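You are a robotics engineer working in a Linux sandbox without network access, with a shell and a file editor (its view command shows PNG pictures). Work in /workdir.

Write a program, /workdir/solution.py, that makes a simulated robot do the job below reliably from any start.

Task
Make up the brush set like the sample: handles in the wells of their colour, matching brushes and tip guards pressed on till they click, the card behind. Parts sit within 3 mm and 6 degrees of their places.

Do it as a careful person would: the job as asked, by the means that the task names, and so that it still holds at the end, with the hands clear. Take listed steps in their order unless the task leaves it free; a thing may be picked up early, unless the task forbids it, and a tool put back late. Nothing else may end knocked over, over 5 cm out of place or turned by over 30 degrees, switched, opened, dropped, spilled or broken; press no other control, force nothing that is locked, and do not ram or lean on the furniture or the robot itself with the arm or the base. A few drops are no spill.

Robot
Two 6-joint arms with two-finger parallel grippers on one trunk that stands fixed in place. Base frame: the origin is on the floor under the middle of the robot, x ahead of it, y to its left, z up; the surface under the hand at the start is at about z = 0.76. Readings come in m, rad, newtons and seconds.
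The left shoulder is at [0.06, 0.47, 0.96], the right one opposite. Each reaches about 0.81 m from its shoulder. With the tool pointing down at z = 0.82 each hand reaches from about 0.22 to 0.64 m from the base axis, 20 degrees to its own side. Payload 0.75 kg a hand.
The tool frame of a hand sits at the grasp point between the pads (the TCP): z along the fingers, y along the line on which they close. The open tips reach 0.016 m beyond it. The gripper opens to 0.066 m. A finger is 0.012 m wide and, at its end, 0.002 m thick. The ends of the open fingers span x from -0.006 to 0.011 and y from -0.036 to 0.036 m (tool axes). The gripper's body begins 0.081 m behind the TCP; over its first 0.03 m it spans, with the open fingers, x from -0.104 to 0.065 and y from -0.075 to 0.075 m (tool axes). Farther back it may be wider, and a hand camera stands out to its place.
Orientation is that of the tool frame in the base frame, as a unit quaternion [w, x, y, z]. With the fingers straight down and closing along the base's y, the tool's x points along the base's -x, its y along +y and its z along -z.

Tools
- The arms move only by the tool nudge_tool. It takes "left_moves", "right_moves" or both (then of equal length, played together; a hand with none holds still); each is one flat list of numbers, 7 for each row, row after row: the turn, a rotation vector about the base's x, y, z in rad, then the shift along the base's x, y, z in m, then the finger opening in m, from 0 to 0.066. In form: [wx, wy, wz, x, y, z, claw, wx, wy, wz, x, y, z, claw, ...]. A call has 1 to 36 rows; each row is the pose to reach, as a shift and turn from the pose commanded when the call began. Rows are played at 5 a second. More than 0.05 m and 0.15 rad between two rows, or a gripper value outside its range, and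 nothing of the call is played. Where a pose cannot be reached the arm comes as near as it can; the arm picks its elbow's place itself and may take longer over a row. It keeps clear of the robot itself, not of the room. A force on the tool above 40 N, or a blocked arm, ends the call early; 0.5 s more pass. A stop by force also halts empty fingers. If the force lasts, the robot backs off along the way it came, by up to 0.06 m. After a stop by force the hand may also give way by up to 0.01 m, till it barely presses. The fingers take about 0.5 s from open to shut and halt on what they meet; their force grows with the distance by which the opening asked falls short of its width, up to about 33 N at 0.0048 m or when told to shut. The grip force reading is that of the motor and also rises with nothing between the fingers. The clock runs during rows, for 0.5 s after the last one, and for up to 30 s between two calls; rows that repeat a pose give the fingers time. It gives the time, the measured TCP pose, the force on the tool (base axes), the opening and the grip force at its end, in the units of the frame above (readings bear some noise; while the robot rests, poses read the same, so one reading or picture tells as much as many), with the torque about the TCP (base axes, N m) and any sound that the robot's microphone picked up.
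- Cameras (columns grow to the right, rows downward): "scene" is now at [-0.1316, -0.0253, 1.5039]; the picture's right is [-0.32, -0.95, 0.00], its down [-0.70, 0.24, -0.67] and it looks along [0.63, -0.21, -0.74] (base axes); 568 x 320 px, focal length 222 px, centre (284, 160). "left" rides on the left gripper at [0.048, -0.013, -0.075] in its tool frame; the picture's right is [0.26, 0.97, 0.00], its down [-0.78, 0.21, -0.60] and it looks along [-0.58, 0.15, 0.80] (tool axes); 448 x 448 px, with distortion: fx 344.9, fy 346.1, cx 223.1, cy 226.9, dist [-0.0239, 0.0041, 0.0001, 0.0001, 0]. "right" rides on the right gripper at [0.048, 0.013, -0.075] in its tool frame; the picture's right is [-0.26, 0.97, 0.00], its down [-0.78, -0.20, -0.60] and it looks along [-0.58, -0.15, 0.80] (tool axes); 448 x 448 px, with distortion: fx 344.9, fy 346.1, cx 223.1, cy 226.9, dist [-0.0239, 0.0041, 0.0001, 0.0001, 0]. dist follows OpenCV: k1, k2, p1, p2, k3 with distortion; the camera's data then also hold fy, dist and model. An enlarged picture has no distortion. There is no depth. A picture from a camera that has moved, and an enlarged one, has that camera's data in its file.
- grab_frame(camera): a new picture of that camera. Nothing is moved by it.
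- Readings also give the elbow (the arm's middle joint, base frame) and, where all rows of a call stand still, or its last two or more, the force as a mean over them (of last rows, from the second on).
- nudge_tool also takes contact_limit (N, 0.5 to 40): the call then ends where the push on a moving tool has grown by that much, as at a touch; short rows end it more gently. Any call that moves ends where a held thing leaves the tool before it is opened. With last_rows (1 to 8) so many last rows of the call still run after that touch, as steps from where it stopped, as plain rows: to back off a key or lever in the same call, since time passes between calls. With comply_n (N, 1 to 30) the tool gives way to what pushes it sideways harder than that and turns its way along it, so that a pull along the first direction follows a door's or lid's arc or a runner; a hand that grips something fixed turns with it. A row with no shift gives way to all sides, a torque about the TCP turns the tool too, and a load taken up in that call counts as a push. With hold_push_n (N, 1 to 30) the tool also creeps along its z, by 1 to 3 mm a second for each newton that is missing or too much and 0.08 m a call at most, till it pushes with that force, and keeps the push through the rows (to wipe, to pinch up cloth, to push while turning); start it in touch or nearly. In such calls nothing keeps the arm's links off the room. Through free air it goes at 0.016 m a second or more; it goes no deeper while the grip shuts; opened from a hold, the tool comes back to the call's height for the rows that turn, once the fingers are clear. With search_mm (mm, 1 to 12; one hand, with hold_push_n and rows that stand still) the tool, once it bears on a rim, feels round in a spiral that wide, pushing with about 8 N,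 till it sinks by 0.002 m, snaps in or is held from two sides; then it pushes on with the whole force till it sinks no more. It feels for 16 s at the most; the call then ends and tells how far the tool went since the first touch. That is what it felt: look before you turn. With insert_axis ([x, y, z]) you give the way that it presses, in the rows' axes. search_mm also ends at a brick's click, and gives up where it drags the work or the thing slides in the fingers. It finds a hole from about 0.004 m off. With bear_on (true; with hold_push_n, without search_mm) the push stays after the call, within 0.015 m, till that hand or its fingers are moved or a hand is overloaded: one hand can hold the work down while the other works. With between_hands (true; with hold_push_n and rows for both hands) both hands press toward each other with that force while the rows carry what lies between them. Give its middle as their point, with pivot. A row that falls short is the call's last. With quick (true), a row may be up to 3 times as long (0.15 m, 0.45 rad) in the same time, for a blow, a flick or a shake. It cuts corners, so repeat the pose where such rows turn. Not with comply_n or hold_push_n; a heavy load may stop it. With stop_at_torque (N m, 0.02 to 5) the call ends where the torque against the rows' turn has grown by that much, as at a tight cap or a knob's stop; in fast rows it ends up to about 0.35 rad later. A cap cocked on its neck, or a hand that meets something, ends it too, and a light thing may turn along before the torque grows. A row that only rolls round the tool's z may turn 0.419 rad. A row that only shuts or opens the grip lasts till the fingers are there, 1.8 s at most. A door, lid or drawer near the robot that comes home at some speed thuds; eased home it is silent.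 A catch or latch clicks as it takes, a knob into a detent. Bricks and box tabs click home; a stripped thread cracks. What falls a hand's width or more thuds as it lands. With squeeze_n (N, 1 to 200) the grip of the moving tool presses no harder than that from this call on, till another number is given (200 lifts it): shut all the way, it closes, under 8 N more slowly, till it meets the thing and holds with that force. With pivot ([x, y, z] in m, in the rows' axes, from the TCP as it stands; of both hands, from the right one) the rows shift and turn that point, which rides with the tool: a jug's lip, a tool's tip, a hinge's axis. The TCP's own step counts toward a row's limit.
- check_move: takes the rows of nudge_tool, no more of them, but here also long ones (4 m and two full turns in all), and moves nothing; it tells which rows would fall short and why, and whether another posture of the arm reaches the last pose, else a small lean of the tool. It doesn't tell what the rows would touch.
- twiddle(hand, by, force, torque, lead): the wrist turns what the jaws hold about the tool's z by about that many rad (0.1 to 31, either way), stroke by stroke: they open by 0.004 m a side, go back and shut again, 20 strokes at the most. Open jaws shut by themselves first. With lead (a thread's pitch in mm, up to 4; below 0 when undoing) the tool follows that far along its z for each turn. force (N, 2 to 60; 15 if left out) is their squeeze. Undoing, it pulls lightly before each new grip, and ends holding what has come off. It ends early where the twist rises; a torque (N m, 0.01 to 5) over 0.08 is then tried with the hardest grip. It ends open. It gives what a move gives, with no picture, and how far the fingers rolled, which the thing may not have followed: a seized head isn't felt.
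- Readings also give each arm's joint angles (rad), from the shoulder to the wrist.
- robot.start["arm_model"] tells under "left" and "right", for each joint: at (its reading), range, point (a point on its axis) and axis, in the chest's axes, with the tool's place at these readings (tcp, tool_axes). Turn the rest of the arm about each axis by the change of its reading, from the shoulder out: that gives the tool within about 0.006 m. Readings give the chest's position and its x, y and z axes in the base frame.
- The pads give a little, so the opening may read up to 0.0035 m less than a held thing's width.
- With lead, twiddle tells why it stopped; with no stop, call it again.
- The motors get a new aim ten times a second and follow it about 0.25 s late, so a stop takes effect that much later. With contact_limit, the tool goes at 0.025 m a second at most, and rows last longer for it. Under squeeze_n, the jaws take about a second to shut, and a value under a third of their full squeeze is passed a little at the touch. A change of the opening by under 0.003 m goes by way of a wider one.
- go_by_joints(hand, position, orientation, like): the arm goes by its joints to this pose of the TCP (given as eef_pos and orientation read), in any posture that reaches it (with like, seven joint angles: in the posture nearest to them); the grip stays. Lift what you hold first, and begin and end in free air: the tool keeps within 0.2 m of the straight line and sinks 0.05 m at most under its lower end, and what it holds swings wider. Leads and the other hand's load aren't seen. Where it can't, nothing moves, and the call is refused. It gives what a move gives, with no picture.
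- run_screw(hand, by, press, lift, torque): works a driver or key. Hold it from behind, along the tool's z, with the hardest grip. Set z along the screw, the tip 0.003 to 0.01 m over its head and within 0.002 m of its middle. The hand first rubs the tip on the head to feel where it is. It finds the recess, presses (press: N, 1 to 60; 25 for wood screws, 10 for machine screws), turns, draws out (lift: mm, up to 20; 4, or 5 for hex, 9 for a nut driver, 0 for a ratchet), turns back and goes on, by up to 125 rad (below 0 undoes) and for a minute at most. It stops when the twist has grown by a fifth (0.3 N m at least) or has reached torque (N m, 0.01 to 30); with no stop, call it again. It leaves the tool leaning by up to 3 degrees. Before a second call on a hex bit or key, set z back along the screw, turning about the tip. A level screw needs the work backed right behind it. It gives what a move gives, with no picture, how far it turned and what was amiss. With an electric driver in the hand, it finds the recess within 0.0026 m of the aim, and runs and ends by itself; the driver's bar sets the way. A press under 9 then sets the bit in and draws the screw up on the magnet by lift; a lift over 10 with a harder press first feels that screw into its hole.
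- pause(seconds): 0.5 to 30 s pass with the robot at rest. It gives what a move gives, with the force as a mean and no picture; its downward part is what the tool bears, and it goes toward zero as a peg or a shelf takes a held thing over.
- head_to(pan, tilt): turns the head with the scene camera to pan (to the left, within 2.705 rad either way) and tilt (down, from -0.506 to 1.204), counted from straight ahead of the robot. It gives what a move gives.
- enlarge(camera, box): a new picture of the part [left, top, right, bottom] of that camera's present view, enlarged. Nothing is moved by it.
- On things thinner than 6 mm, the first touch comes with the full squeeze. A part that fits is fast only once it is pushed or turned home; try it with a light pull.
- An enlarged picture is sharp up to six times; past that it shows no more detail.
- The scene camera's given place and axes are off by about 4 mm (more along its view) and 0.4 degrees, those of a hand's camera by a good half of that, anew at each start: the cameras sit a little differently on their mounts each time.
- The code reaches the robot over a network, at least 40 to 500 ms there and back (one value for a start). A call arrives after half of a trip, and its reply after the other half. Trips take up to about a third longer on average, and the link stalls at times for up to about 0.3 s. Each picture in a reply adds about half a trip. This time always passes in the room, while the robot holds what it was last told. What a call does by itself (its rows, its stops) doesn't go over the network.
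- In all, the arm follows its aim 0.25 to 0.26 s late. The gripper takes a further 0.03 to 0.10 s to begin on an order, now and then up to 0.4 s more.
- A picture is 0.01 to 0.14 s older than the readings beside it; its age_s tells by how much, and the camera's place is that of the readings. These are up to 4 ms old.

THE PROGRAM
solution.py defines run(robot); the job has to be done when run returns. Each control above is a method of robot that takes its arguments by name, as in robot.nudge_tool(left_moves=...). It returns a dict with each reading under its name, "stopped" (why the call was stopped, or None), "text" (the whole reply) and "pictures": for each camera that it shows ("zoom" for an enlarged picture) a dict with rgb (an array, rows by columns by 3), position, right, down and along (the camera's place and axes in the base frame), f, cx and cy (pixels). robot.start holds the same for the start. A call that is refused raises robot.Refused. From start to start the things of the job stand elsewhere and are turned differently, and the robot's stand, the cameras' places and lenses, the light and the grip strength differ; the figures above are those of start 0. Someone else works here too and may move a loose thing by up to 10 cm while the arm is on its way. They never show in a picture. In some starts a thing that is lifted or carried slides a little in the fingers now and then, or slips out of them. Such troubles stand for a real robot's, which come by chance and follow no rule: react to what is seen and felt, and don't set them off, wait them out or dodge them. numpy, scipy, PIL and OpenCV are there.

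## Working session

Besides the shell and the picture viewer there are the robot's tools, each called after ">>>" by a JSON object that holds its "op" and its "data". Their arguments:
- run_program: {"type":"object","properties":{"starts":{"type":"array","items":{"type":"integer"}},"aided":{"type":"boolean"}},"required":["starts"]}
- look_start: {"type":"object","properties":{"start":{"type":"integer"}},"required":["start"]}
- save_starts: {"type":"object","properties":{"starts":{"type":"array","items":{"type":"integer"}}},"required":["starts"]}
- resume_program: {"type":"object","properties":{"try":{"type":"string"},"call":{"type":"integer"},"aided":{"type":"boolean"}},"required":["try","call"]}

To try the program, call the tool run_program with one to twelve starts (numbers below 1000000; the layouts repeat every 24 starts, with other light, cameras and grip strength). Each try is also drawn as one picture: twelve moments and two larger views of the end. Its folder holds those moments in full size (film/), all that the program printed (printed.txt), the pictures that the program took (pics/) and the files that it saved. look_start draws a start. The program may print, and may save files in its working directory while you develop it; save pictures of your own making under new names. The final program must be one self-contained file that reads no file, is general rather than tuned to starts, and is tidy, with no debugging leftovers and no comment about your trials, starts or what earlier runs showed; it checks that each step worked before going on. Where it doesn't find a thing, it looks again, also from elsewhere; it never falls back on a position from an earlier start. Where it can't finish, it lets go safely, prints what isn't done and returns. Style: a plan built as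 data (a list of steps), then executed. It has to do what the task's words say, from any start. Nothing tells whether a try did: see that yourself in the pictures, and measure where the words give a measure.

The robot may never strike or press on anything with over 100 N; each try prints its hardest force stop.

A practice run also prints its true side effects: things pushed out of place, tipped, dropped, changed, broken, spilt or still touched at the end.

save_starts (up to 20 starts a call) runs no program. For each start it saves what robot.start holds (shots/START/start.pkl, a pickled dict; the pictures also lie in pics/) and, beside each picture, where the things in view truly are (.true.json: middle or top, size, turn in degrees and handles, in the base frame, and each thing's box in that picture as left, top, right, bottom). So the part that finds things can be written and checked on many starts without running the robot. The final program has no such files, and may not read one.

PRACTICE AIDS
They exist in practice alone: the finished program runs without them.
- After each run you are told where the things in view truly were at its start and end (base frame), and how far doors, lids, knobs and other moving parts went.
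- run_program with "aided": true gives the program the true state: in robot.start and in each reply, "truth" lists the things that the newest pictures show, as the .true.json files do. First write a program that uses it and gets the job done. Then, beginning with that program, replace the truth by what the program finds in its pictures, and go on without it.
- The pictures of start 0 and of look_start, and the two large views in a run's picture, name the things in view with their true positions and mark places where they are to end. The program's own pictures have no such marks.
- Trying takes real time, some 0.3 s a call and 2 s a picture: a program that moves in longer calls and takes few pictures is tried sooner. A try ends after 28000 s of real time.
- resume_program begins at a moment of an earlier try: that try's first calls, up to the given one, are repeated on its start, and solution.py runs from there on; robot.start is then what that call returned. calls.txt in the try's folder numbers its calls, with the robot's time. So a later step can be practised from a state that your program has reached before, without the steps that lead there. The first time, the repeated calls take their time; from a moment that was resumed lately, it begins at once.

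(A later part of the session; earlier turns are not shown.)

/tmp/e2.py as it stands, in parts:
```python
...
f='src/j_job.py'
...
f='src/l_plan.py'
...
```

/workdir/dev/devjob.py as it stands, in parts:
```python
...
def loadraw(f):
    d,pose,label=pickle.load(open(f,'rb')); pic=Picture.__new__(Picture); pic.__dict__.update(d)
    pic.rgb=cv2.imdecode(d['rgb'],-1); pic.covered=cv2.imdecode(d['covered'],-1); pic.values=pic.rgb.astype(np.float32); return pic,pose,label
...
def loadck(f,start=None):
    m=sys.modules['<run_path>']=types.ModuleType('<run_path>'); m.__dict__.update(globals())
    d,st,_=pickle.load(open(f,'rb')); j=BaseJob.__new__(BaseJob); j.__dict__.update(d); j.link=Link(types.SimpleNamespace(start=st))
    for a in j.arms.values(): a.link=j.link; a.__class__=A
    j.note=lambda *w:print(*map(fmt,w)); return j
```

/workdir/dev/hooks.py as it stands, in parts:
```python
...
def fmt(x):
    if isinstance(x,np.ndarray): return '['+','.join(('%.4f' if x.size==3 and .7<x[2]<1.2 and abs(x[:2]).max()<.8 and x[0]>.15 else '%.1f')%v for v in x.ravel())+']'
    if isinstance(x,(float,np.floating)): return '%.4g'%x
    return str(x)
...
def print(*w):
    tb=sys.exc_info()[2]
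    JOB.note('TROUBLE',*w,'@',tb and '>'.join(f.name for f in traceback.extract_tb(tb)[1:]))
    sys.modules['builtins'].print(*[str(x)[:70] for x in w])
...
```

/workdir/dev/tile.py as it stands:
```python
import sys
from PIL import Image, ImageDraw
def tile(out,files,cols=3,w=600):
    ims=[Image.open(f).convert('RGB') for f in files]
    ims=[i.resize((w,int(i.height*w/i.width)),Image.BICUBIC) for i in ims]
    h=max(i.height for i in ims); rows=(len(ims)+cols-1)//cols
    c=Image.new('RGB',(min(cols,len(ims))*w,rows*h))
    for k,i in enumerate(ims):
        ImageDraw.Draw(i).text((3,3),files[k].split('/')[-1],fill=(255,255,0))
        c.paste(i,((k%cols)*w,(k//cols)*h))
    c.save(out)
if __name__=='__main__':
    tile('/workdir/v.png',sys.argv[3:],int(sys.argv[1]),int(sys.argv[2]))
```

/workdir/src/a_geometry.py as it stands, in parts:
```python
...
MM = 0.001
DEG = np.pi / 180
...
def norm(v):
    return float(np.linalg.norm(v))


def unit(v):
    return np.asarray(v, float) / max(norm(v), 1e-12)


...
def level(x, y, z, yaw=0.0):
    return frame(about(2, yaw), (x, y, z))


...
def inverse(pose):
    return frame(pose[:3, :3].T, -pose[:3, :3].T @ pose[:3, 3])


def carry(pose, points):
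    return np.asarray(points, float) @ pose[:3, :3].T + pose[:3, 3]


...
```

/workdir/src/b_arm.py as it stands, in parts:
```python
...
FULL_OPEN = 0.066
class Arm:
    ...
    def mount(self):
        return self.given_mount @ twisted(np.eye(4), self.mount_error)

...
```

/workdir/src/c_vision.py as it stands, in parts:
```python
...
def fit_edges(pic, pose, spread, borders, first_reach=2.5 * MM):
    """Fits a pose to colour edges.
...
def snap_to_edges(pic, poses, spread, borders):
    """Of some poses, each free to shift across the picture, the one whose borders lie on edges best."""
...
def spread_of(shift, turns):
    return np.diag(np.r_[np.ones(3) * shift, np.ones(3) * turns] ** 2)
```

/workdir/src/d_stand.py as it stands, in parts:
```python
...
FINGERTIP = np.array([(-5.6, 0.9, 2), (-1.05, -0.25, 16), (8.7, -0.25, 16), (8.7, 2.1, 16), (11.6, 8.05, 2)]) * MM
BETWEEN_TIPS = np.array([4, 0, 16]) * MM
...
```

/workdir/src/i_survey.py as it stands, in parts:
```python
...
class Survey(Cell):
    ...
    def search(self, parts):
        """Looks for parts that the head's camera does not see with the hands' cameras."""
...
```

```bash
cd /workdir && grep -n "view\|tips" runs/025_start101/log.txt | cut -c1-200;  awk '/plan .* guard/{f=1} f' runs/025_start101/log.txt | grep -v "settle\|shows\|found\|spots\|CHECK" | cut -c1-210 | head -110
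```

```text
18:  15.4 #11 view right 0.5704 [-0.6,0.1,0.4,4.2,-0.4,3.0] [-0.0,-0.0,0.0,0.0,-0.0,-0.0]
19:  17.6 #13 view right 1.989 [-0.2,0.4,-0.2,3.7,0.5,3.7] [0.0,-0.0,0.0,0.0,-0.0,0.0]
20:  20.5 #15 view right 1.853 [-0.2,0.2,0.1,3.6,0.4,3.7] [0.0,0.0,0.0,0.0,0.0,0.0]
21:  24.6 #17 view right 1.909 [-0.0,0.5,-0.4,3.5,0.4,3.9] [0.0,0.0,0.0,0.0,0.0,0.0]
22:  30.3 #18 tips right [-0.9,-17.8,97.0] [-0.4,-18.2,98.4] [-4.2,-16.5,96.8]
23:  35.2 #20 view left 1.858 [-0.5,0.5,-0.3,3.4,0.4,3.7] [-0.3,-0.6,0.6,-0.3,2.5,-1.3]
24:  37.8 #22 view left 1.841 [-0.4,0.5,-0.3,3.4,0.4,3.7] [0.1,-0.8,0.8,-0.8,2.3,-0.4]
25:  41.0 #24 view left 1.817 [-0.5,0.4,-0.3,3.4,0.4,3.6] [0.2,-0.6,0.5,-1.0,2.4,-0.3]
26:  43.6 #26 view left 1.8 [-0.5,0.4,-0.3,3.4,0.4,3.6] [0.2,-0.5,0.3,-1.0,2.6,-0.2]
27:  49.0 #27 tips left [1.7,-16.3,97.3] [1.7,-16.3,97.3] [1.7,-16.2,97.6] [2.3,-16.5,99.1]
 394.1 #245 plan blue guard right 0.3074 [1.1,0.8,1.3,-0.0,0.5,0.0] 0.016 False
 404.5 #247 sight blue guard [0.3609,0.0619,0.7689] [-3.5,-4.5,-0.1,-0.3,0.4,0.0] 0.9902
 407.6 #250 sight blue guard [0.3612,0.0618,0.7683] [0.2,-0.1,-0.6,-0.1,0.1,0.1] 1
 409.0 #251   at e [-0.5,-1.1,0.2] w29.7 F [-3.8,-6.8,1.7] 
 410.4 #252   shut e [-0.1,-0.3,0.6] w11.1 F [-4.5,-7.5,1.7] 
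 411.8 #253   up e [-1.7,-1.8,-4.2] w11.1 F [-1.0,-0.6,-4.0] 
 411.8 #254 held blue guard [-0.6,-1.1,-0.0,1.0,-0.9,-0.6] 0.0111 0.9
 415.7 #256 held blue guard [0.2,0.1,0.8,0.5,-0.3,-0.3] 0.0111 0.918
 421.5 #259 watch [10.0,-0.9] beside 2.605 surprise -3.584 [-3.5,0.3]
 428.9 #262 watch [2.6,9.7] beside 0.1544 surprise -1.723 [-3.7,-1.4]
 431.1 #263   over e [0.3,-0.0,-1.1] w11.1 F [0.3,0.6,2.7] off [-3.3,-1.4,2.9]
 432.4 #264   enter e [0.6,-0.1,-0.0] w11.1 F [0.7,0.9,3.5] off [-3.1,-1.5,-4.0]
 433.4 #265   down e [0.7403,0.2328,0.8919] w11.1 F [0.2,0.9,3.0] off [-3.0,-1.2,-7.1]
 434.4 #266   > nudge_tool None heard: snap
 434.4 #266   press 3 e [0.6,-0.2,-1.4] w11.1 F [1.2,0.0,6.6] off [-3.0,-1.6,-9.4]
 439.1 #271 sight blue guard [0.3403,-0.1293,0.9617] [0.4,-0.3,1.1,-0.2,0.2,-0.0] 0.9895
 439.1 #271 fitted blue guard [-3.1,-1.2,-0.4,1.1,0.6,160.1]
 439.1 #271 plan yellow guard right 0.3272 [1.1,1.0,1.0,-0.1,0.6,0.1] 0.016 False
 450.0 #274 sight yellow guard [0.3526,0.1151,0.7689] [-3.0,-4.8,-0.1,-0.2,0.3,0.0] 1
 453.2 #277 sight yellow guard [0.3530,0.1148,0.7678] [0.4,-0.3,-1.1,-0.1,0.1,0.0] 0.9792
 454.7 #278   at e [-0.7,-0.7,1.0] w28.9 F [-4.3,-9.5,1.8] 
 456.1 #279   shut e [-0.1,0.3,2.6] w0.0 F [-3.6,-6.8,1.4] 
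 456.1 #279 TROUBLE the yellow guard is not in the hand as it should be @ fit_next>grasp>shut_on>check_grip
 458.6 #281 SURVEY
 466.3 #286 stand score 2.741
 466.3 #287 set [-1.6,1.7,-0.3,0.1,-0.1,0.2] 0.6215
 466.3 #288 plan red guard right 0.5112 [1.0,0.8,1.3,-0.2,0.7,0.5] 0.016 False
 480.9 #290 sight red guard [0.3692,0.0115,0.7703] [-3.6,-2.5,1.3,-0.0,0.3,0.0] 0.9608
 485.9 #294 sight red guard [0.3694,0.0116,0.7695] [-0.1,-0.1,-0.2,-0.2,0.2,0.0] 0.9898
 487.2 #295   at e [0.2,0.4,0.2] w28.9 F [-4.3,-7.1,1.3] 
 488.6 #296   shut e [0.6,1.1,0.3] w11.1 F [-1.9,-2.2,0.9] 
 490.0 #297   up e [-0.1,-1.8,-3.5] w11.1 F [0.0,-0.4,-3.9] 
 490.0 #298 held red guard [-0.4,-0.6,-0.0,0.6,-0.5,-0.2] 0.0111 0.9048
 494.0 #300 held red guard [0.1,-0.4,0.5,0.3,-0.1,-0.1] 0.0111 0.8219
 500.7 #304 watch [10.0,-0.6] beside 3.766 surprise -4.543 [-4.4,0.3]
 510.0 #307 watch [2.3,9.7] beside -0.09569 surprise 0.4856 [-4.4,0.8]
 512.2 #308   over e [-0.4,0.3,0.3] w11.1 F [-2.7,-2.3,0.8] off [-4.8,1.1,4.4]
 513.6 #309   enter e [-1.2,0.5,1.3] w11.1 F [1.7,1.3,2.9] off [-5.6,1.2,-2.7]
 514.5 #310   enter e [-1.4,0.1,0.3] w11.1 F [0.7,1.8,2.3] off [-5.7,0.8,-6.7]
 515.5 #311   > nudge_tool None heard: snap
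 515.5 #311   press 3 e [-1.6,0.8,-1.6] w11.1 F [-1.7,-0.6,4.0] off [-6.0,1.5,-8.6]
 520.3 #316 sight red guard [0.4806,-0.1009,0.9624] [2.1,-0.4,1.5,0.3,0.1,-0.0] 0.9898
 520.3 #316 fitted red guard [-4.3,0.6,1.0,1.0,0.5,159.9]
 520.3 #316 plan green guard left 3.54 [0.6,0.5,2.4,-0.6,-0.6,0.2] 0.016 False
 530.5 #319 sight green guard [0.3661,0.1804,0.7701] [-1.4,0.4,1.1,-0.0,0.1,0.0] 0.9307
 535.4 #323 sight green guard [0.3667,0.1803,0.7696] [0.4,0.1,-0.3,0.1,0.0,0.0] 0.8812
 536.8 #324   at e [-0.4,0.3,-0.5] w28.9 F [-3.3,3.2,4.8] 
 538.2 #325   shut e [-0.1,-0.6,-0.3] w11.3 F [-1.8,1.2,2.8] 
 539.8 #326   up e [-2.1,-0.9,-1.0] w11.3 F [1.7,-1.5,-6.2] 
 539.8 #327 held green guard [-0.3,0.8,-0.3,-0.4,0.5,0.4] 0.0113 0.9481
 545.5 #329 held green guard [-0.0,0.2,0.1,-0.5,-0.2,0.5] 0.0113 0.9383
 551.5 #332 watch [-9.9,-1.0] beside -0.11 surprise 1.706 [-1.7,-0.2]
 556.1 #335 watch [-7.3,6.8] beside -1.627 surprise 1.338 [-1.9,1.5]
 558.3 #336   over e [-0.1,0.4,0.9] w11.3 F [-0.3,-0.7,1.6] off [-1.9,1.9,4.9]
 559.7 #337   enter e [0.7,0.5,2.0] w11.3 F [0.7,-1.9,2.5] off [-1.1,1.9,-1.9]
 560.7 #338   enter e [0.6,0.7,3.0] w11.3 F [0.6,-0.4,3.7] off [-1.2,2.2,-4.0]
 561.7 #339   down e [0.5,0.7,2.2] w11.3 F [1.1,0.1,3.0] off [-1.3,2.2,-5.8]
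 562.7 #340   > nudge_tool None heard: snap
 562.7 #340   press 3 e [1.3,1.3,-1.9] w11.3 F [-1.9,2.5,6.9] off [-0.5,2.8,-9.9]
 567.2 #345 sight green guard [0.3881,-0.1167,0.9614] [-1.9,-0.3,1.0,0.0,0.0,0.0] 0.85
 567.2 #345 fitted green guard [-2.5,2.5,-0.4,0.4,0.3,150.1]
 567.2 #345 plan None None 45 None None False
 578.5 #350 sight yellow guard [0.3619,0.1267,0.7716] [2.3,-1.0,-1.7,0.8,-0.2,-0.0] 1
 578.5 #350 plan yellow guard right 0.6025 [1.1,1.0,1.0,-0.0,0.7,0.1] 0.016 False
 591.2 #353 sight yellow guard [0.3568,0.1213,0.7700] [-5.1,-5.4,-1.5,-0.4,-0.0,0.0] 0.95
 594.3 #356 sight yellow guard [0.3574,0.1217,0.7686] [0.5,0.2,-1.2,-0.1,-0.1,0.1] 0.9792
 595.9 #357   at e [-0.5,-0.7,0.6] w28.9 F [-5.1,-9.9,1.9] 
 597.3 #358   shut e [0.1,0.4,2.4] w0.0 F [-2.2,-5.6,2.6] 
 597.3 #358 TROUBLE the yellow guard is not in the hand as it should be @ fit_next>grasp>shut_on>check_grip
 600.0 #360 SURVEY
 607.8 #365 stand score 2.779
 607.8 #366 set [-1.4,1.6,-0.5,0.1,-0.2,0.2] 0.6045
 607.8 #367 plan None None 45 None None False
 622.2 #372 sight yellow guard [0.3646,0.1345,0.7710] [2.0,-0.8,-1.9,0.6,-0.1,-0.1] 0.9747
 622.2 #372 plan yellow guard right 2.154 [1.1,1.0,0.9,0.1,0.7,-0.2] 0.016 False
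 635.4 #375 sight yellow guard [0.3607,0.1289,0.7698] [-3.9,-5.6,-1.1,-0.5,0.2,-0.0] 0.9697
 640.3 #379 sight yellow guard [0.3611,0.1292,0.7684] [0.3,0.2,-1.3,-0.2,-0.0,0.1] 0.9271
 641.8 #380   at e [-0.0,-0.5,0.6] w28.9 F [-5.7,-11.0,1.8] 
 643.2 #381   shut e [-0.9,-0.0,0.2] w0.0 F [-3.3,-5.5,1.4] 
 643.2 #381 TROUBLE the yellow guard is not in the hand as it should be @ fit_next>grasp>shut_on>check_grip
 646.0 #383 SURVEY
 653.8 #388 stand score 2.76
 653.8 #389 set [-1.6,1.6,-0.3,0.2,-0.2,0.2] 0.5904
 653.8 #390 plan None None 45 None None False
 668.2 #395 sight yellow guard [0.4137,0.2716,0.7688] [2.3,-0.3,-2.1,-0.2,-0.5,0.3] 0.9872
 668.2 #395 plan yellow guard left 11.55 [0.7,0.5,1.9,-0.5,0.8,-1.1] 0.016 False
 681.5 #397 sight yellow guard [0.4147,0.2717,0.7692] [1.0,0.1,0.4,0.5,-0.1,-0.2] 1
 684.7 #400 sight yellow guard [0.4152,0.2716,0.7693] [0.5,-0.1,0.1,1.0,1.3,-0.0] 1
 686.0 #401   at e [-0.6,0.5,-0.5] w28.9 F [-5.2,4.9,1.8] 
 687.4 #402   shut e [-0.4,-0.3,-0.8] w11.3 F [-3.1,2.0,0.6] 
 688.8 #403   up e [-1.1,0.5,-1.0] w11.3 F [0.5,-0.4,-4.8] 
 688.8 #404 held yellow guard [-0.2,1.6,-0.4,-0.3,-0.3,0.4] 0.0113 0.9647
 694.8 #406 held yellow guard [-0.1,0.3,-0.4,-0.0,0.2,-0.1] 0.0113 0.6882
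 700.1 #409 watch [-9.6,2.9] beside 0.4458 surprise -0.1074 [0.1,-0.0]
 708.2 #412 watch [2.7,9.6] beside 2.711 surprise -2.826 [-0.7,-2.7]
 710.3 #413   over e [0.1,0.1,0.0] w11.3 F [1.8,-1.4,2.1] off [-0.5,-2.6,4.1]
 711.7 #414   enter e [0.2,-0.0,1.5] w11.3 F [-2.5,2.3,0.9] off [-0.4,-2.7,-2.5]
 712.7 #415   enter e [-0.5,0.1,1.5] w11.3 F [1.7,-1.6,1.7] off [-1.1,-2.6,-5.5]
 713.7 #416   > nudge_tool None heard: snap
 713.7 #416   press 3 e [0.1,0.1,-0.8] w11.3 F [5.9,-3.8,7.5] off [-0.5,-2.5,-7.8]
 718.6 #421 sight yellow guard [0.4368,-0.1124,0.9613] [-0.2,0.5,-0.7,0.2,-0.1,0.0] 0.9904
 718.6 #421 fitted yellow guard [-0.9,-2.0,-0.3,0.2,-0.5,70.0]
 718.6 #421 SURVEY
 731.7 #426 stand score 2.764
 731.7 #427 set [-1.5,1.6,-0.5,0.2,-0.2,0.2] 0.6073
 731.7 #428 plan card 4.855 [-0.3,0.8,1.4,0.9,1.5,-2.3]
 742.8 #430 card [0.5107,-0.3751,0.7694] grasp [78.3,-0.0,76.1] 55
 754.6 #434   at e [-0.0,-1.1,0.5] w31.9 F [0.7,-0.9,2.2] 
 756.0 #435   shut e [-0.1,-1.1,0.1] w1.9 F [-1.4,1.1,2.9] 
 757.4 #436   up e [-1.9,-2.0,-2.0] w1.9 F [-0.5,1.7,-4.5] 
```

```bash
cd /workdir/runs/025_start101/fits && python3 /workdir/dev/tile.py 3 520 *_250.jpg *_254.jpg *_277.jpg *_298.jpg *_323.jpg *_327.jpg *_11.jpg *_13.jpg *_17.jpg
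```

```text
(no output)
```

View /workdir/v.png

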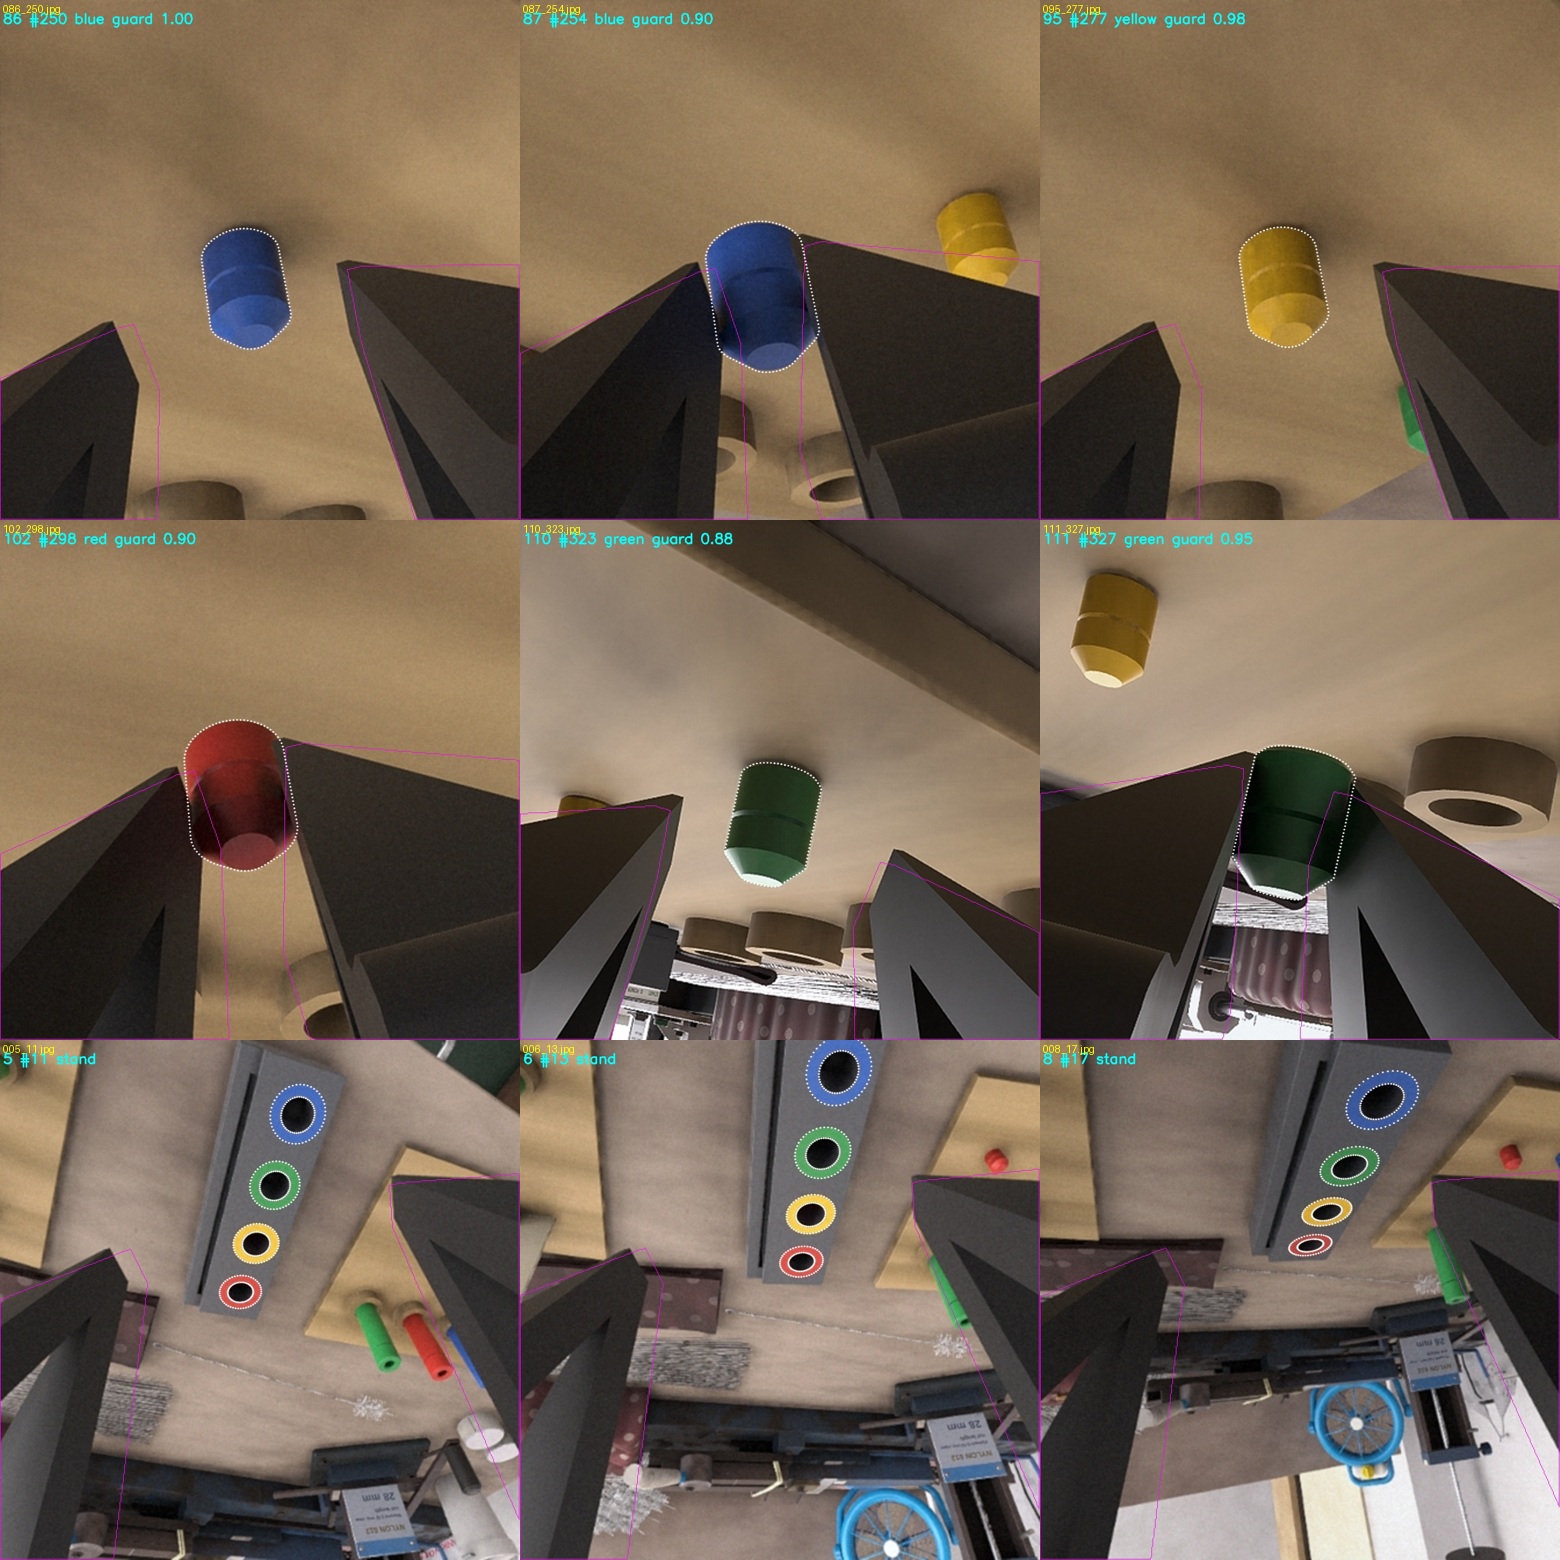

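```bash
cd /workdir && cat dev/core.py | head -30; grep -h " tips " runs/02[1235]*/log.txt | awk '{$1="";$2="";print}' | cut -c1-110 | head -90
```

```text
import glob,pickle,json,sys,time
for _f in sorted(glob.glob('/workdir/src/[a-y]_*.py')): exec(compile(open(_f).read(),_f,'exec'))
np.set_printoptions(linewidth=200,suppress=True,precision=4)
class Fake:
    def __init__(s,n): s.start=pickle.load(open(f'/workdir/shots/{n}/start.pkl','rb'))
def truth(s):
    T={}
    for c in('scene','left','right'):
        for t in json.load(open(f'/workdir/shots/{s}/pics/000_{c}.true.json'))['things']: T[t['name']]=t
    return T
  tips right [-0.3,-18.7,101.3] [-0.3,-18.6,101.3] [-0.3,-18.6,101.3] [-0.3,-18.7,101.4]
  tips left [0.3,-14.2,99.9] [0.3,-14.3,99.7] [0.4,-14.4,99.9] [0.3,-14.2,99.9]
  tips right [1.1,-17.8,100.2] [1.1,-17.9,100.3] [1.1,-17.8,100.2] [1.1,-17.9,100.3]
  tips left [2.2,-16.6,103.1] [2.2,-16.6,103.1] [2.2,-16.6,103.2] [2.3,-16.6,103.2]
  tips right [0.4,-17.5,98.2] [0.4,-17.6,98.3] [0.4,-17.5,98.2] [0.4,-17.5,98.2]
  tips left [-0.2,-19.1,98.4] [-0.2,-19.1,98.4] [-0.2,-19.1,98.3] [-0.2,-19.1,98.4]
  tips right [1.1,-15.2,100.6] [-0.6,-15.4,106.7] [1.1,-15.2,100.7]
  tips left [1.2,-17.5,102.3] [1.2,-17.5,102.3] [1.2,-17.5,102.4] [1.2,-17.5,102.3]
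  tips right [-0.2,-16.9,101.8] [-0.2,-16.9,101.7] [-0.2,-16.9,101.8] [-0.2,-16.9,101.8]
  tips left [1.3,-19.1,96.7] [1.3,-19.1,96.8] [1.3,-19.1,96.7] [1.3,-19.1,96.8]
  tips right [-2.1,-16.7,99.2] [-2.1,-16.7,99.3] [-2.1,-16.6,99.1] [-2.1,-16.7,99.2]
  tips left [1.4,-17.3,98.9] [1.4,-17.3,98.8] [1.4,-17.3,98.9] [1.4,-17.4,99.0]
  tips right [-0.8,-16.9,102.2] [-0.8,-16.8,102.1] [-0.8,-16.8,102.0] [-0.8,-16.8,102.1]
  tips left [0.1,-16.0,101.8] [0.1,-16.0,101.9] [0.1,-16.0,101.9] [0.1,-16.0,101.8]
  tips right [-1.1,-16.0,101.6] [-1.1,-15.9,101.6] [-1.1,-15.9,101.6] [-1.0,-15.9,101.6]
  tips left [1.2,-19.0,98.7] [1.2,-19.0,98.8] [1.1,-19.0,98.6] [1.2,-19.0,98.7]
  tips right [-1.7,-17.6,101.2] [-1.7,-17.5,101.2] [-1.7,-17.6,101.3] [-1.8,-17.6,101.3]
  tips left [-2.5,-17.5,102.8] [-2.5,-17.5,102.9] [-2.5,-17.5,102.9] [-2.6,-17.6,103.0]
  tips right [-0.0,-19.0,101.6] [0.0,-19.0,101.7] [0.0,-18.9,101.6] [-0.0,-19.0,101.7]
  tips left [-3.2,-19.0,97.4] [-0.4,-18.2,97.5] [-3.4,-19.1,97.8]
  tips right [-0.6,-18.3,99.2] [-0.6,-18.3,99.2] [-0.6,-18.4,99.3] [-0.6,-18.4,99.4]
  tips left [2.4,-15.2,103.9] [2.5,-15.3,104.0] [2.5,-15.3,103.9] [2.4,-15.2,103.8]
  tips right [0.5,-18.3,100.6] [-0.8,-17.2,96.8] [-1.6,-17.4,98.9]
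  tips left [-1.8,-14.7,103.7] [-1.8,-14.7,103.7] [-1.8,-14.7,103.8] [-1.8,-14.7,103.7]
  tips right [-1.4,-18.5,102.6] [-1.5,-18.5,102.8] [-1.5,-18.6,102.8] [-1.5,-18.6,102.9]
  tips left [0.1,-15.4,97.6] [0.1,-15.3,97.5] [-0.1,-15.7,98.5] [0.1,-15.4,97.5]
  tips right [1.8,-16.9,103.5] [1.8,-16.8,103.5] [1.8,-16.8,103.4] [1.8,-16.8,103.4]
  tips left [-0.8,-17.7,100.6] [-0.8,-17.8,100.7] [-0.8,-17.7,100.6] [-0.8,-17.9,100.8]
  tips right [2.1,-19.3,97.8] [1.3,-19.5,100.3] [1.7,-19.4,99.2]
  tips left [0.8,-18.9,98.6] [0.8,-19.0,98.8] [0.8,-18.9,98.6] [0.8,-19.0,98.6]
  tips right [-1.0,-19.4,100.5] [-1.0,-19.4,100.5] [-1.0,-19.4,100.4] [-1.0,-19.4,100.5]
  tips left [-0.0,-15.0,99.8] [-0.0,-15.1,99.6] [-0.0,-15.0,99.8] [-0.0,-15.0,99.6]
  tips right [3.6,-16.3,103.2] [3.6,-16.3,103.0] [3.6,-16.1,102.7]
  tips left [2.6,-15.9,104.8] [0.8,-15.5,99.4] [2.6,-15.9,104.9] [0.8,-15.5,99.4]
  tips right [-3.0,-18.3,102.8] [-3.0,-18.3,102.7] [-3.0,-18.3,102.8] [-3.0,-18.3,102.8]
  tips left [3.1,-18.0,99.7] [3.1,-18.0,99.7] [3.1,-17.9,99.6] [3.1,-18.0,99.7]
  tips right [-0.5,-17.5,100.3] [-0.9,-17.1,99.0] [-2.1,-16.4,98.3] [-1.6,-16.4,96.8]
  tips left [1.8,-17.2,102.0] [1.8,-17.3,102.1] [1.8,-17.2,102.0] [1.8,-17.3,102.1]
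  tips right [-4.6,-17.9,101.9] [-4.6,-17.8,101.7] [-4.6,-17.8,101.7] [-4.6,-17.9,101.8]
  tips left [2.2,-15.7,99.9] [2.2,-15.7,99.9] [2.2,-15.7,99.9] [2.1,-15.8,100.0]
  tips right [-1.6,-16.8,104.7] [-1.6,-16.7,104.6] [-1.6,-16.8,104.8] [-1.6,-16.7,104.7]
  tips left [0.1,-15.9,99.9] [0.1,-15.9,100.0] [0.1,-15.9,100.0] [0.1,-15.8,100.0]
  tips right [-2.2,-15.9,99.3] [-2.2,-15.9,99.2] [-2.2,-15.9,99.1] [-2.2,-15.9,99.0]
  tips left [0.4,-18.3,105.1] [0.4,-18.3,105.1] [0.4,-18.3,105.0] [1.1,-17.5,102.7]
  tips right [-2.4,-17.4,98.8]
  tips left [1.5,-15.5,101.7] [1.5,-15.4,101.7] [1.4,-15.4,101.7] [1.4,-15.4,101.6]
  tips right [-0.4,-18.6,96.8] [-0.2,-18.5,96.3] [0.9,-19.4,99.4] [0.6,-19.1,98.5]
  tips left [2.0,-20.4,100.4] [2.0,-20.4,100.4] [1.9,-20.4,100.4] [2.0,-20.5,100.3]
  tips right [-2.0,-17.2,99.3] [-2.7,-16.6,97.2] [-2.7,-16.6,97.1] [-2.7,-16.6,97.1]
  tips left [0.7,-17.3,99.7] [0.6,-17.3,99.7] [0.7,-17.3,99.7] [0.7,-17.3,99.7]
  tips right [-2.2,-18.2,100.8] [-2.2,-18.1,100.7] [-2.3,-18.2,100.7] [-2.2,-18.1,100.7]
  tips left [2.0,-17.1,101.8] [2.0,-17.1,101.8] [2.0,-17.1,101.7] [2.0,-17.0,101.7]
  tips right [0.3,-18.8,101.8] [0.3,-18.7,101.7] [0.3,-18.7,101.7] [0.3,-18.8,101.8]
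  tips left [0.9,-17.0,98.5] [0.8,-17.0,98.4] [0.9,-17.0,98.4] [0.8,-16.9,98.5]
  tips right [2.4,-17.8,99.5] [1.8,-17.4,98.1] [1.1,-16.7,96.0] [0.6,-16.7,97.3]
  tips left [-0.7,-19.1,104.6] [-0.7,-19.1,104.6] [-0.7,-19.1,104.6] [-0.7,-19.1,104.7]
  tips right [-0.9,-17.8,97.0] [-0.4,-18.2,98.4] [-4.2,-16.5,96.8]
  tips left [1.7,-16.3,97.3] [1.7,-16.3,97.3] [1.7,-16.2,97.6] [2.3,-16.5,99.1]
  tips right [0.3,-16.0,98.9] [0.3,-16.1,99.1] [0.1,-16.2,99.7] [0.4,-16.0,98.9]
  tips left [2.4,-16.9,100.8] [2.4,-17.0,101.0] [2.4,-16.9,100.9] [2.4,-16.9,100.8]
  tips right [1.0,-19.9,100.3] [1.0,-19.9,100.4] [1.0,-20.0,100.4] [1.0,-20.0,100.5]
  tips left [1.7,-17.1,97.6] [1.7,-17.2,97.6] [1.7,-17.2,97.6] [1.7,-17.2,97.6]
  tips right [0.6,-14.5,98.3] [0.6,-14.5,98.3] [0.6,-14.5,98.3] [0.6,-14.4,98.2]
  tips left [1.9,-17.3,99.6] [1.9,-17.4,99.7] [1.9,-17.3,99.6] [1.9,-17.3,99.7]
  tips right [-0.5,-15.9,100.7] [-0.5,-15.9,100.8] [-0.5,-15.9,100.8] [-0.5,-15.9,100.7]
  tips left [-0.6,-17.6,97.7] [-0.6,-17.6,97.6] [-0.6,-17.6,97.6] [-0.6,-17.6,97.6]
  tips right [-0.1,-16.1,101.0] [-0.1,-16.1,101.0] [-0.1,-16.1,101.0] [-0.2,-16.1,101.0]
  tips left [-1.5,-19.2,98.2] [-0.7,-18.6,96.2] [-0.7,-18.6,96.2] [-0.7,-18.6,96.2]
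  tips right [-0.8,-18.0,95.9] [-2.9,-18.0,99.2] [-0.1,-18.5,97.8] [-2.7,-18.0,98.6]
  tips left [-1.1,-19.4,101.2] [-1.1,-19.3,101.2] [-1.1,-19.2,101.1] [-1.1,-19.3,101.2]
  tips right [-0.9,-19.8,102.9] [-0.9,-19.7,102.8] [-0.9,-19.7,102.7] [-0.9,-19.7,102.8]
  tips left [-0.4,-17.6,98.6] [-0.4,-17.6,98.6] [-0.4,-17.6,98.5] [-0.4,-17.6,98.5]
```

```bash
cd /workdir/dev && cat > t50.py <<'E'
from devjob import *
def tips2(mount, pic, depths=range(-12,13,2), show=False):
    paths = []
    for side in (1, -1):
        corners = ((FINGERTIP + (0, FULL_OPEN / 2, 0)) * (1, side, 1))[::side]
        paths += [np.linspace(a + 0.08 * (b - a), b - 0.08 * (b - a), 12)
                  for a, b in zip(corners, corners[1:]) if norm(b - a) > 5 * MM]
    outline = [(None, np.vstack([path[:-1] for path in paths]), np.vstack([path[1:] for path in paths]))]
    pic, spread = copy.copy(pic), spread_of(2.5 * MM, 0.05 * DEG)
    pic.pose, pic.covered = mount, np.zeros_like(pic.covered)
    ray=unit(BETWEEN_TIPS-mount[:3,3])
    fits=[]
    for d in depths:
        pose = snap_to_edges(pic, [level(*ray*d*MM)], spread, lambda *_: outline)
        fits.append(fit_edges(pic, pose, spread, lambda *_: outline, 1.5 * MM))
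    pose,_,share=max(fits,key=lambda f:f[2])
    return carry(inverse(pic.pose) @ pose, BETWEEN_TIPS)/MM, share
if __name__=='__main__':
  for d in sorted(glob.glob('/workdir/runs/02[1235]_*')):
    L=open(d+'/log.txt').read(); cks=sorted(glob.glob(d+'/ck_*.pkl'))
    if not cks or ' view ' not in L: continue
    j=loadck(cks[0])
    for side in('right','left'):
        old=re.search(r'tips %s(.*)'%side,L)[1]; O=np.array([eval(x) for x in old.split()])
        if len(O)==4 and np.ptp(O,axis=0).max()<.5: continue
        out=[]; t=time.time()
        for n in re.findall(r'#(\d+) view '+side,L):
            pic,_,_=loadraw(glob.glob(f'{d}/raw/*_{n}.pkl')[0]); p,s=tips2(j.arms[side].given_mount,pic); out.append('%s %.2f'%(fmt(p),s))
        print(d[-13:],side,*out,'| was',fmt(np.median(O,0)),'%.1fs'%(time.time()-t),flush=True)
E
python3 t50.py
```

```text
s/021_start45 right [-0.6,-15.4,106.7] 0.94 [-0.6,-15.5,106.9] 0.95 [-0.6,-15.5,106.9] 0.88 [-0.6,-15.4,106.7] 0.97 | was [1.1,-15.2,100.7] 3.9s
s/022_start49 left [-1.7,-17.7,93.5] 0.97 [-1.7,-17.7,93.5] 0.98 [-1.7,-17.7,93.5] 1.00 [-1.7,-17.8,93.6] 0.92 | was [-3.2,-19.0,97.5] 4.0s
s/022_start55 right [-0.8,-17.2,96.7] 0.82 [-0.8,-17.1,96.7] 0.97 [-0.8,-17.2,96.8] 0.91 [-0.8,-17.1,96.7] 0.95 | was [-0.8,-17.4,98.9] 3.6s
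s/022_start58 left [0.1,-15.4,97.5] 0.94 [0.1,-15.2,97.3] 0.95 [0.1,-15.3,97.4] 0.97 [0.1,-15.3,97.5] 1.00 | was [0.1,-15.4,97.5] 4.0s
s/022_start60 right [2.5,-19.2,96.6] 0.95 [2.4,-19.2,96.7] 0.98 [2.4,-19.2,96.6] 0.95 [2.5,-19.2,96.6] 0.94 | was [1.7,-19.4,99.2] 3.5s
s/022_start67 right [3.6,-16.4,103.5] 0.86 [3.6,-16.5,103.6] 0.91 [3.6,-16.3,103.1] 0.85 [3.6,-16.1,102.7] 0.89 | was [3.6,-16.3,103.0] 3.8s
s/022_start67 left [2.6,-15.9,104.8] 1.00 [2.6,-16.0,105.0] 1.00 [2.6,-15.9,104.9] 1.00 [2.6,-15.9,104.9] 0.97 | was [1.7,-15.7,102.1] 3.9s
s/022_start70 right [-1.6,-16.3,96.7] 0.98 [-1.6,-16.4,96.8] 0.86 [-1.6,-16.3,96.6] 0.94 [-1.6,-16.3,96.6] 0.98 | was [-1.2,-16.8,98.7] 3.8s
s/023_start74 left [0.4,-18.3,105.1] 1.00 [0.4,-18.3,105.1] 1.00 [0.4,-18.3,105.0] 0.97 [0.4,-18.4,105.2] 0.97 | was [0.4,-18.3,105.0] 3.5s
s/023_start75 right [-4.3,-17.9,104.4] 0.88 [-4.2,-17.9,104.3] 0.88 [-4.3,-17.9,104.1] 0.98 [-4.3,-17.9,104.1] 1.00 | was [-2.4,-17.4,98.8] 3.7s
s/023_start77 right [-0.2,-18.5,96.3] 0.98 [-0.2,-18.4,96.2] 0.98 [-0.2,-18.5,96.3] 0.92 [-0.2,-18.5,96.2] 0.97 | was [0.2,-18.9,97.7] 4.3s
s/023_start78 right [-2.7,-16.6,97.1] 0.91 [-2.7,-16.6,97.1] 0.97 [-2.7,-16.5,97.0] 0.88 [-2.7,-16.5,97.0] 1.00 | was [-2.7,-16.6,97.2] 4.0s
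s/023_start86 right [1.1,-16.7,95.8] 0.86 [1.1,-16.7,95.9] 0.95 [1.1,-16.6,95.7] 1.00 [1.1,-16.6,95.7] 1.00 | was [1.5,-17.0,97.7] 3.5s
/025_start101 right [-2.5,-16.1,92.0] 0.98 [-2.5,-16.2,92.2] 0.95 [-2.5,-16.2,92.0] 0.95 [-2.5,-16.1,92.0] 1.00 | was [-0.9,-17.8,97.0] 3.7s
/025_start101 left [1.7,-16.3,97.2] 0.92 [1.7,-16.2,97.5] 1.00 [1.7,-16.2,97.5] 1.00 [1.6,-16.2,97.6] 0.97 | was [1.7,-16.3,97.4] 3.6s
/025_start109 right [0.3,-16.0,98.8] 0.97 [0.4,-16.0,98.9] 0.91 [0.4,-16.0,98.9] 0.85 [0.4,-16.0,98.8] 0.97 | was [0.3,-16.1,99.0] 3.7s
/025_start115 left [-0.7,-18.6,96.1] 0.98 [-0.7,-18.5,96.0] 1.00 [-0.7,-18.6,96.1] 0.97 [-0.7,-18.5,96.1] 1.00 | was [-0.7,-18.6,96.2] 3.8s
/025_start116 right [-1.3,-17.5,94.4] 0.98 [-1.3,-17.5,94.5] 0.95 [-1.3,-17.5,94.5] 0.89 [-1.3,-17.5,94.5] 1.00 | was [-1.8,-18.0,98.2] 3.7s
```

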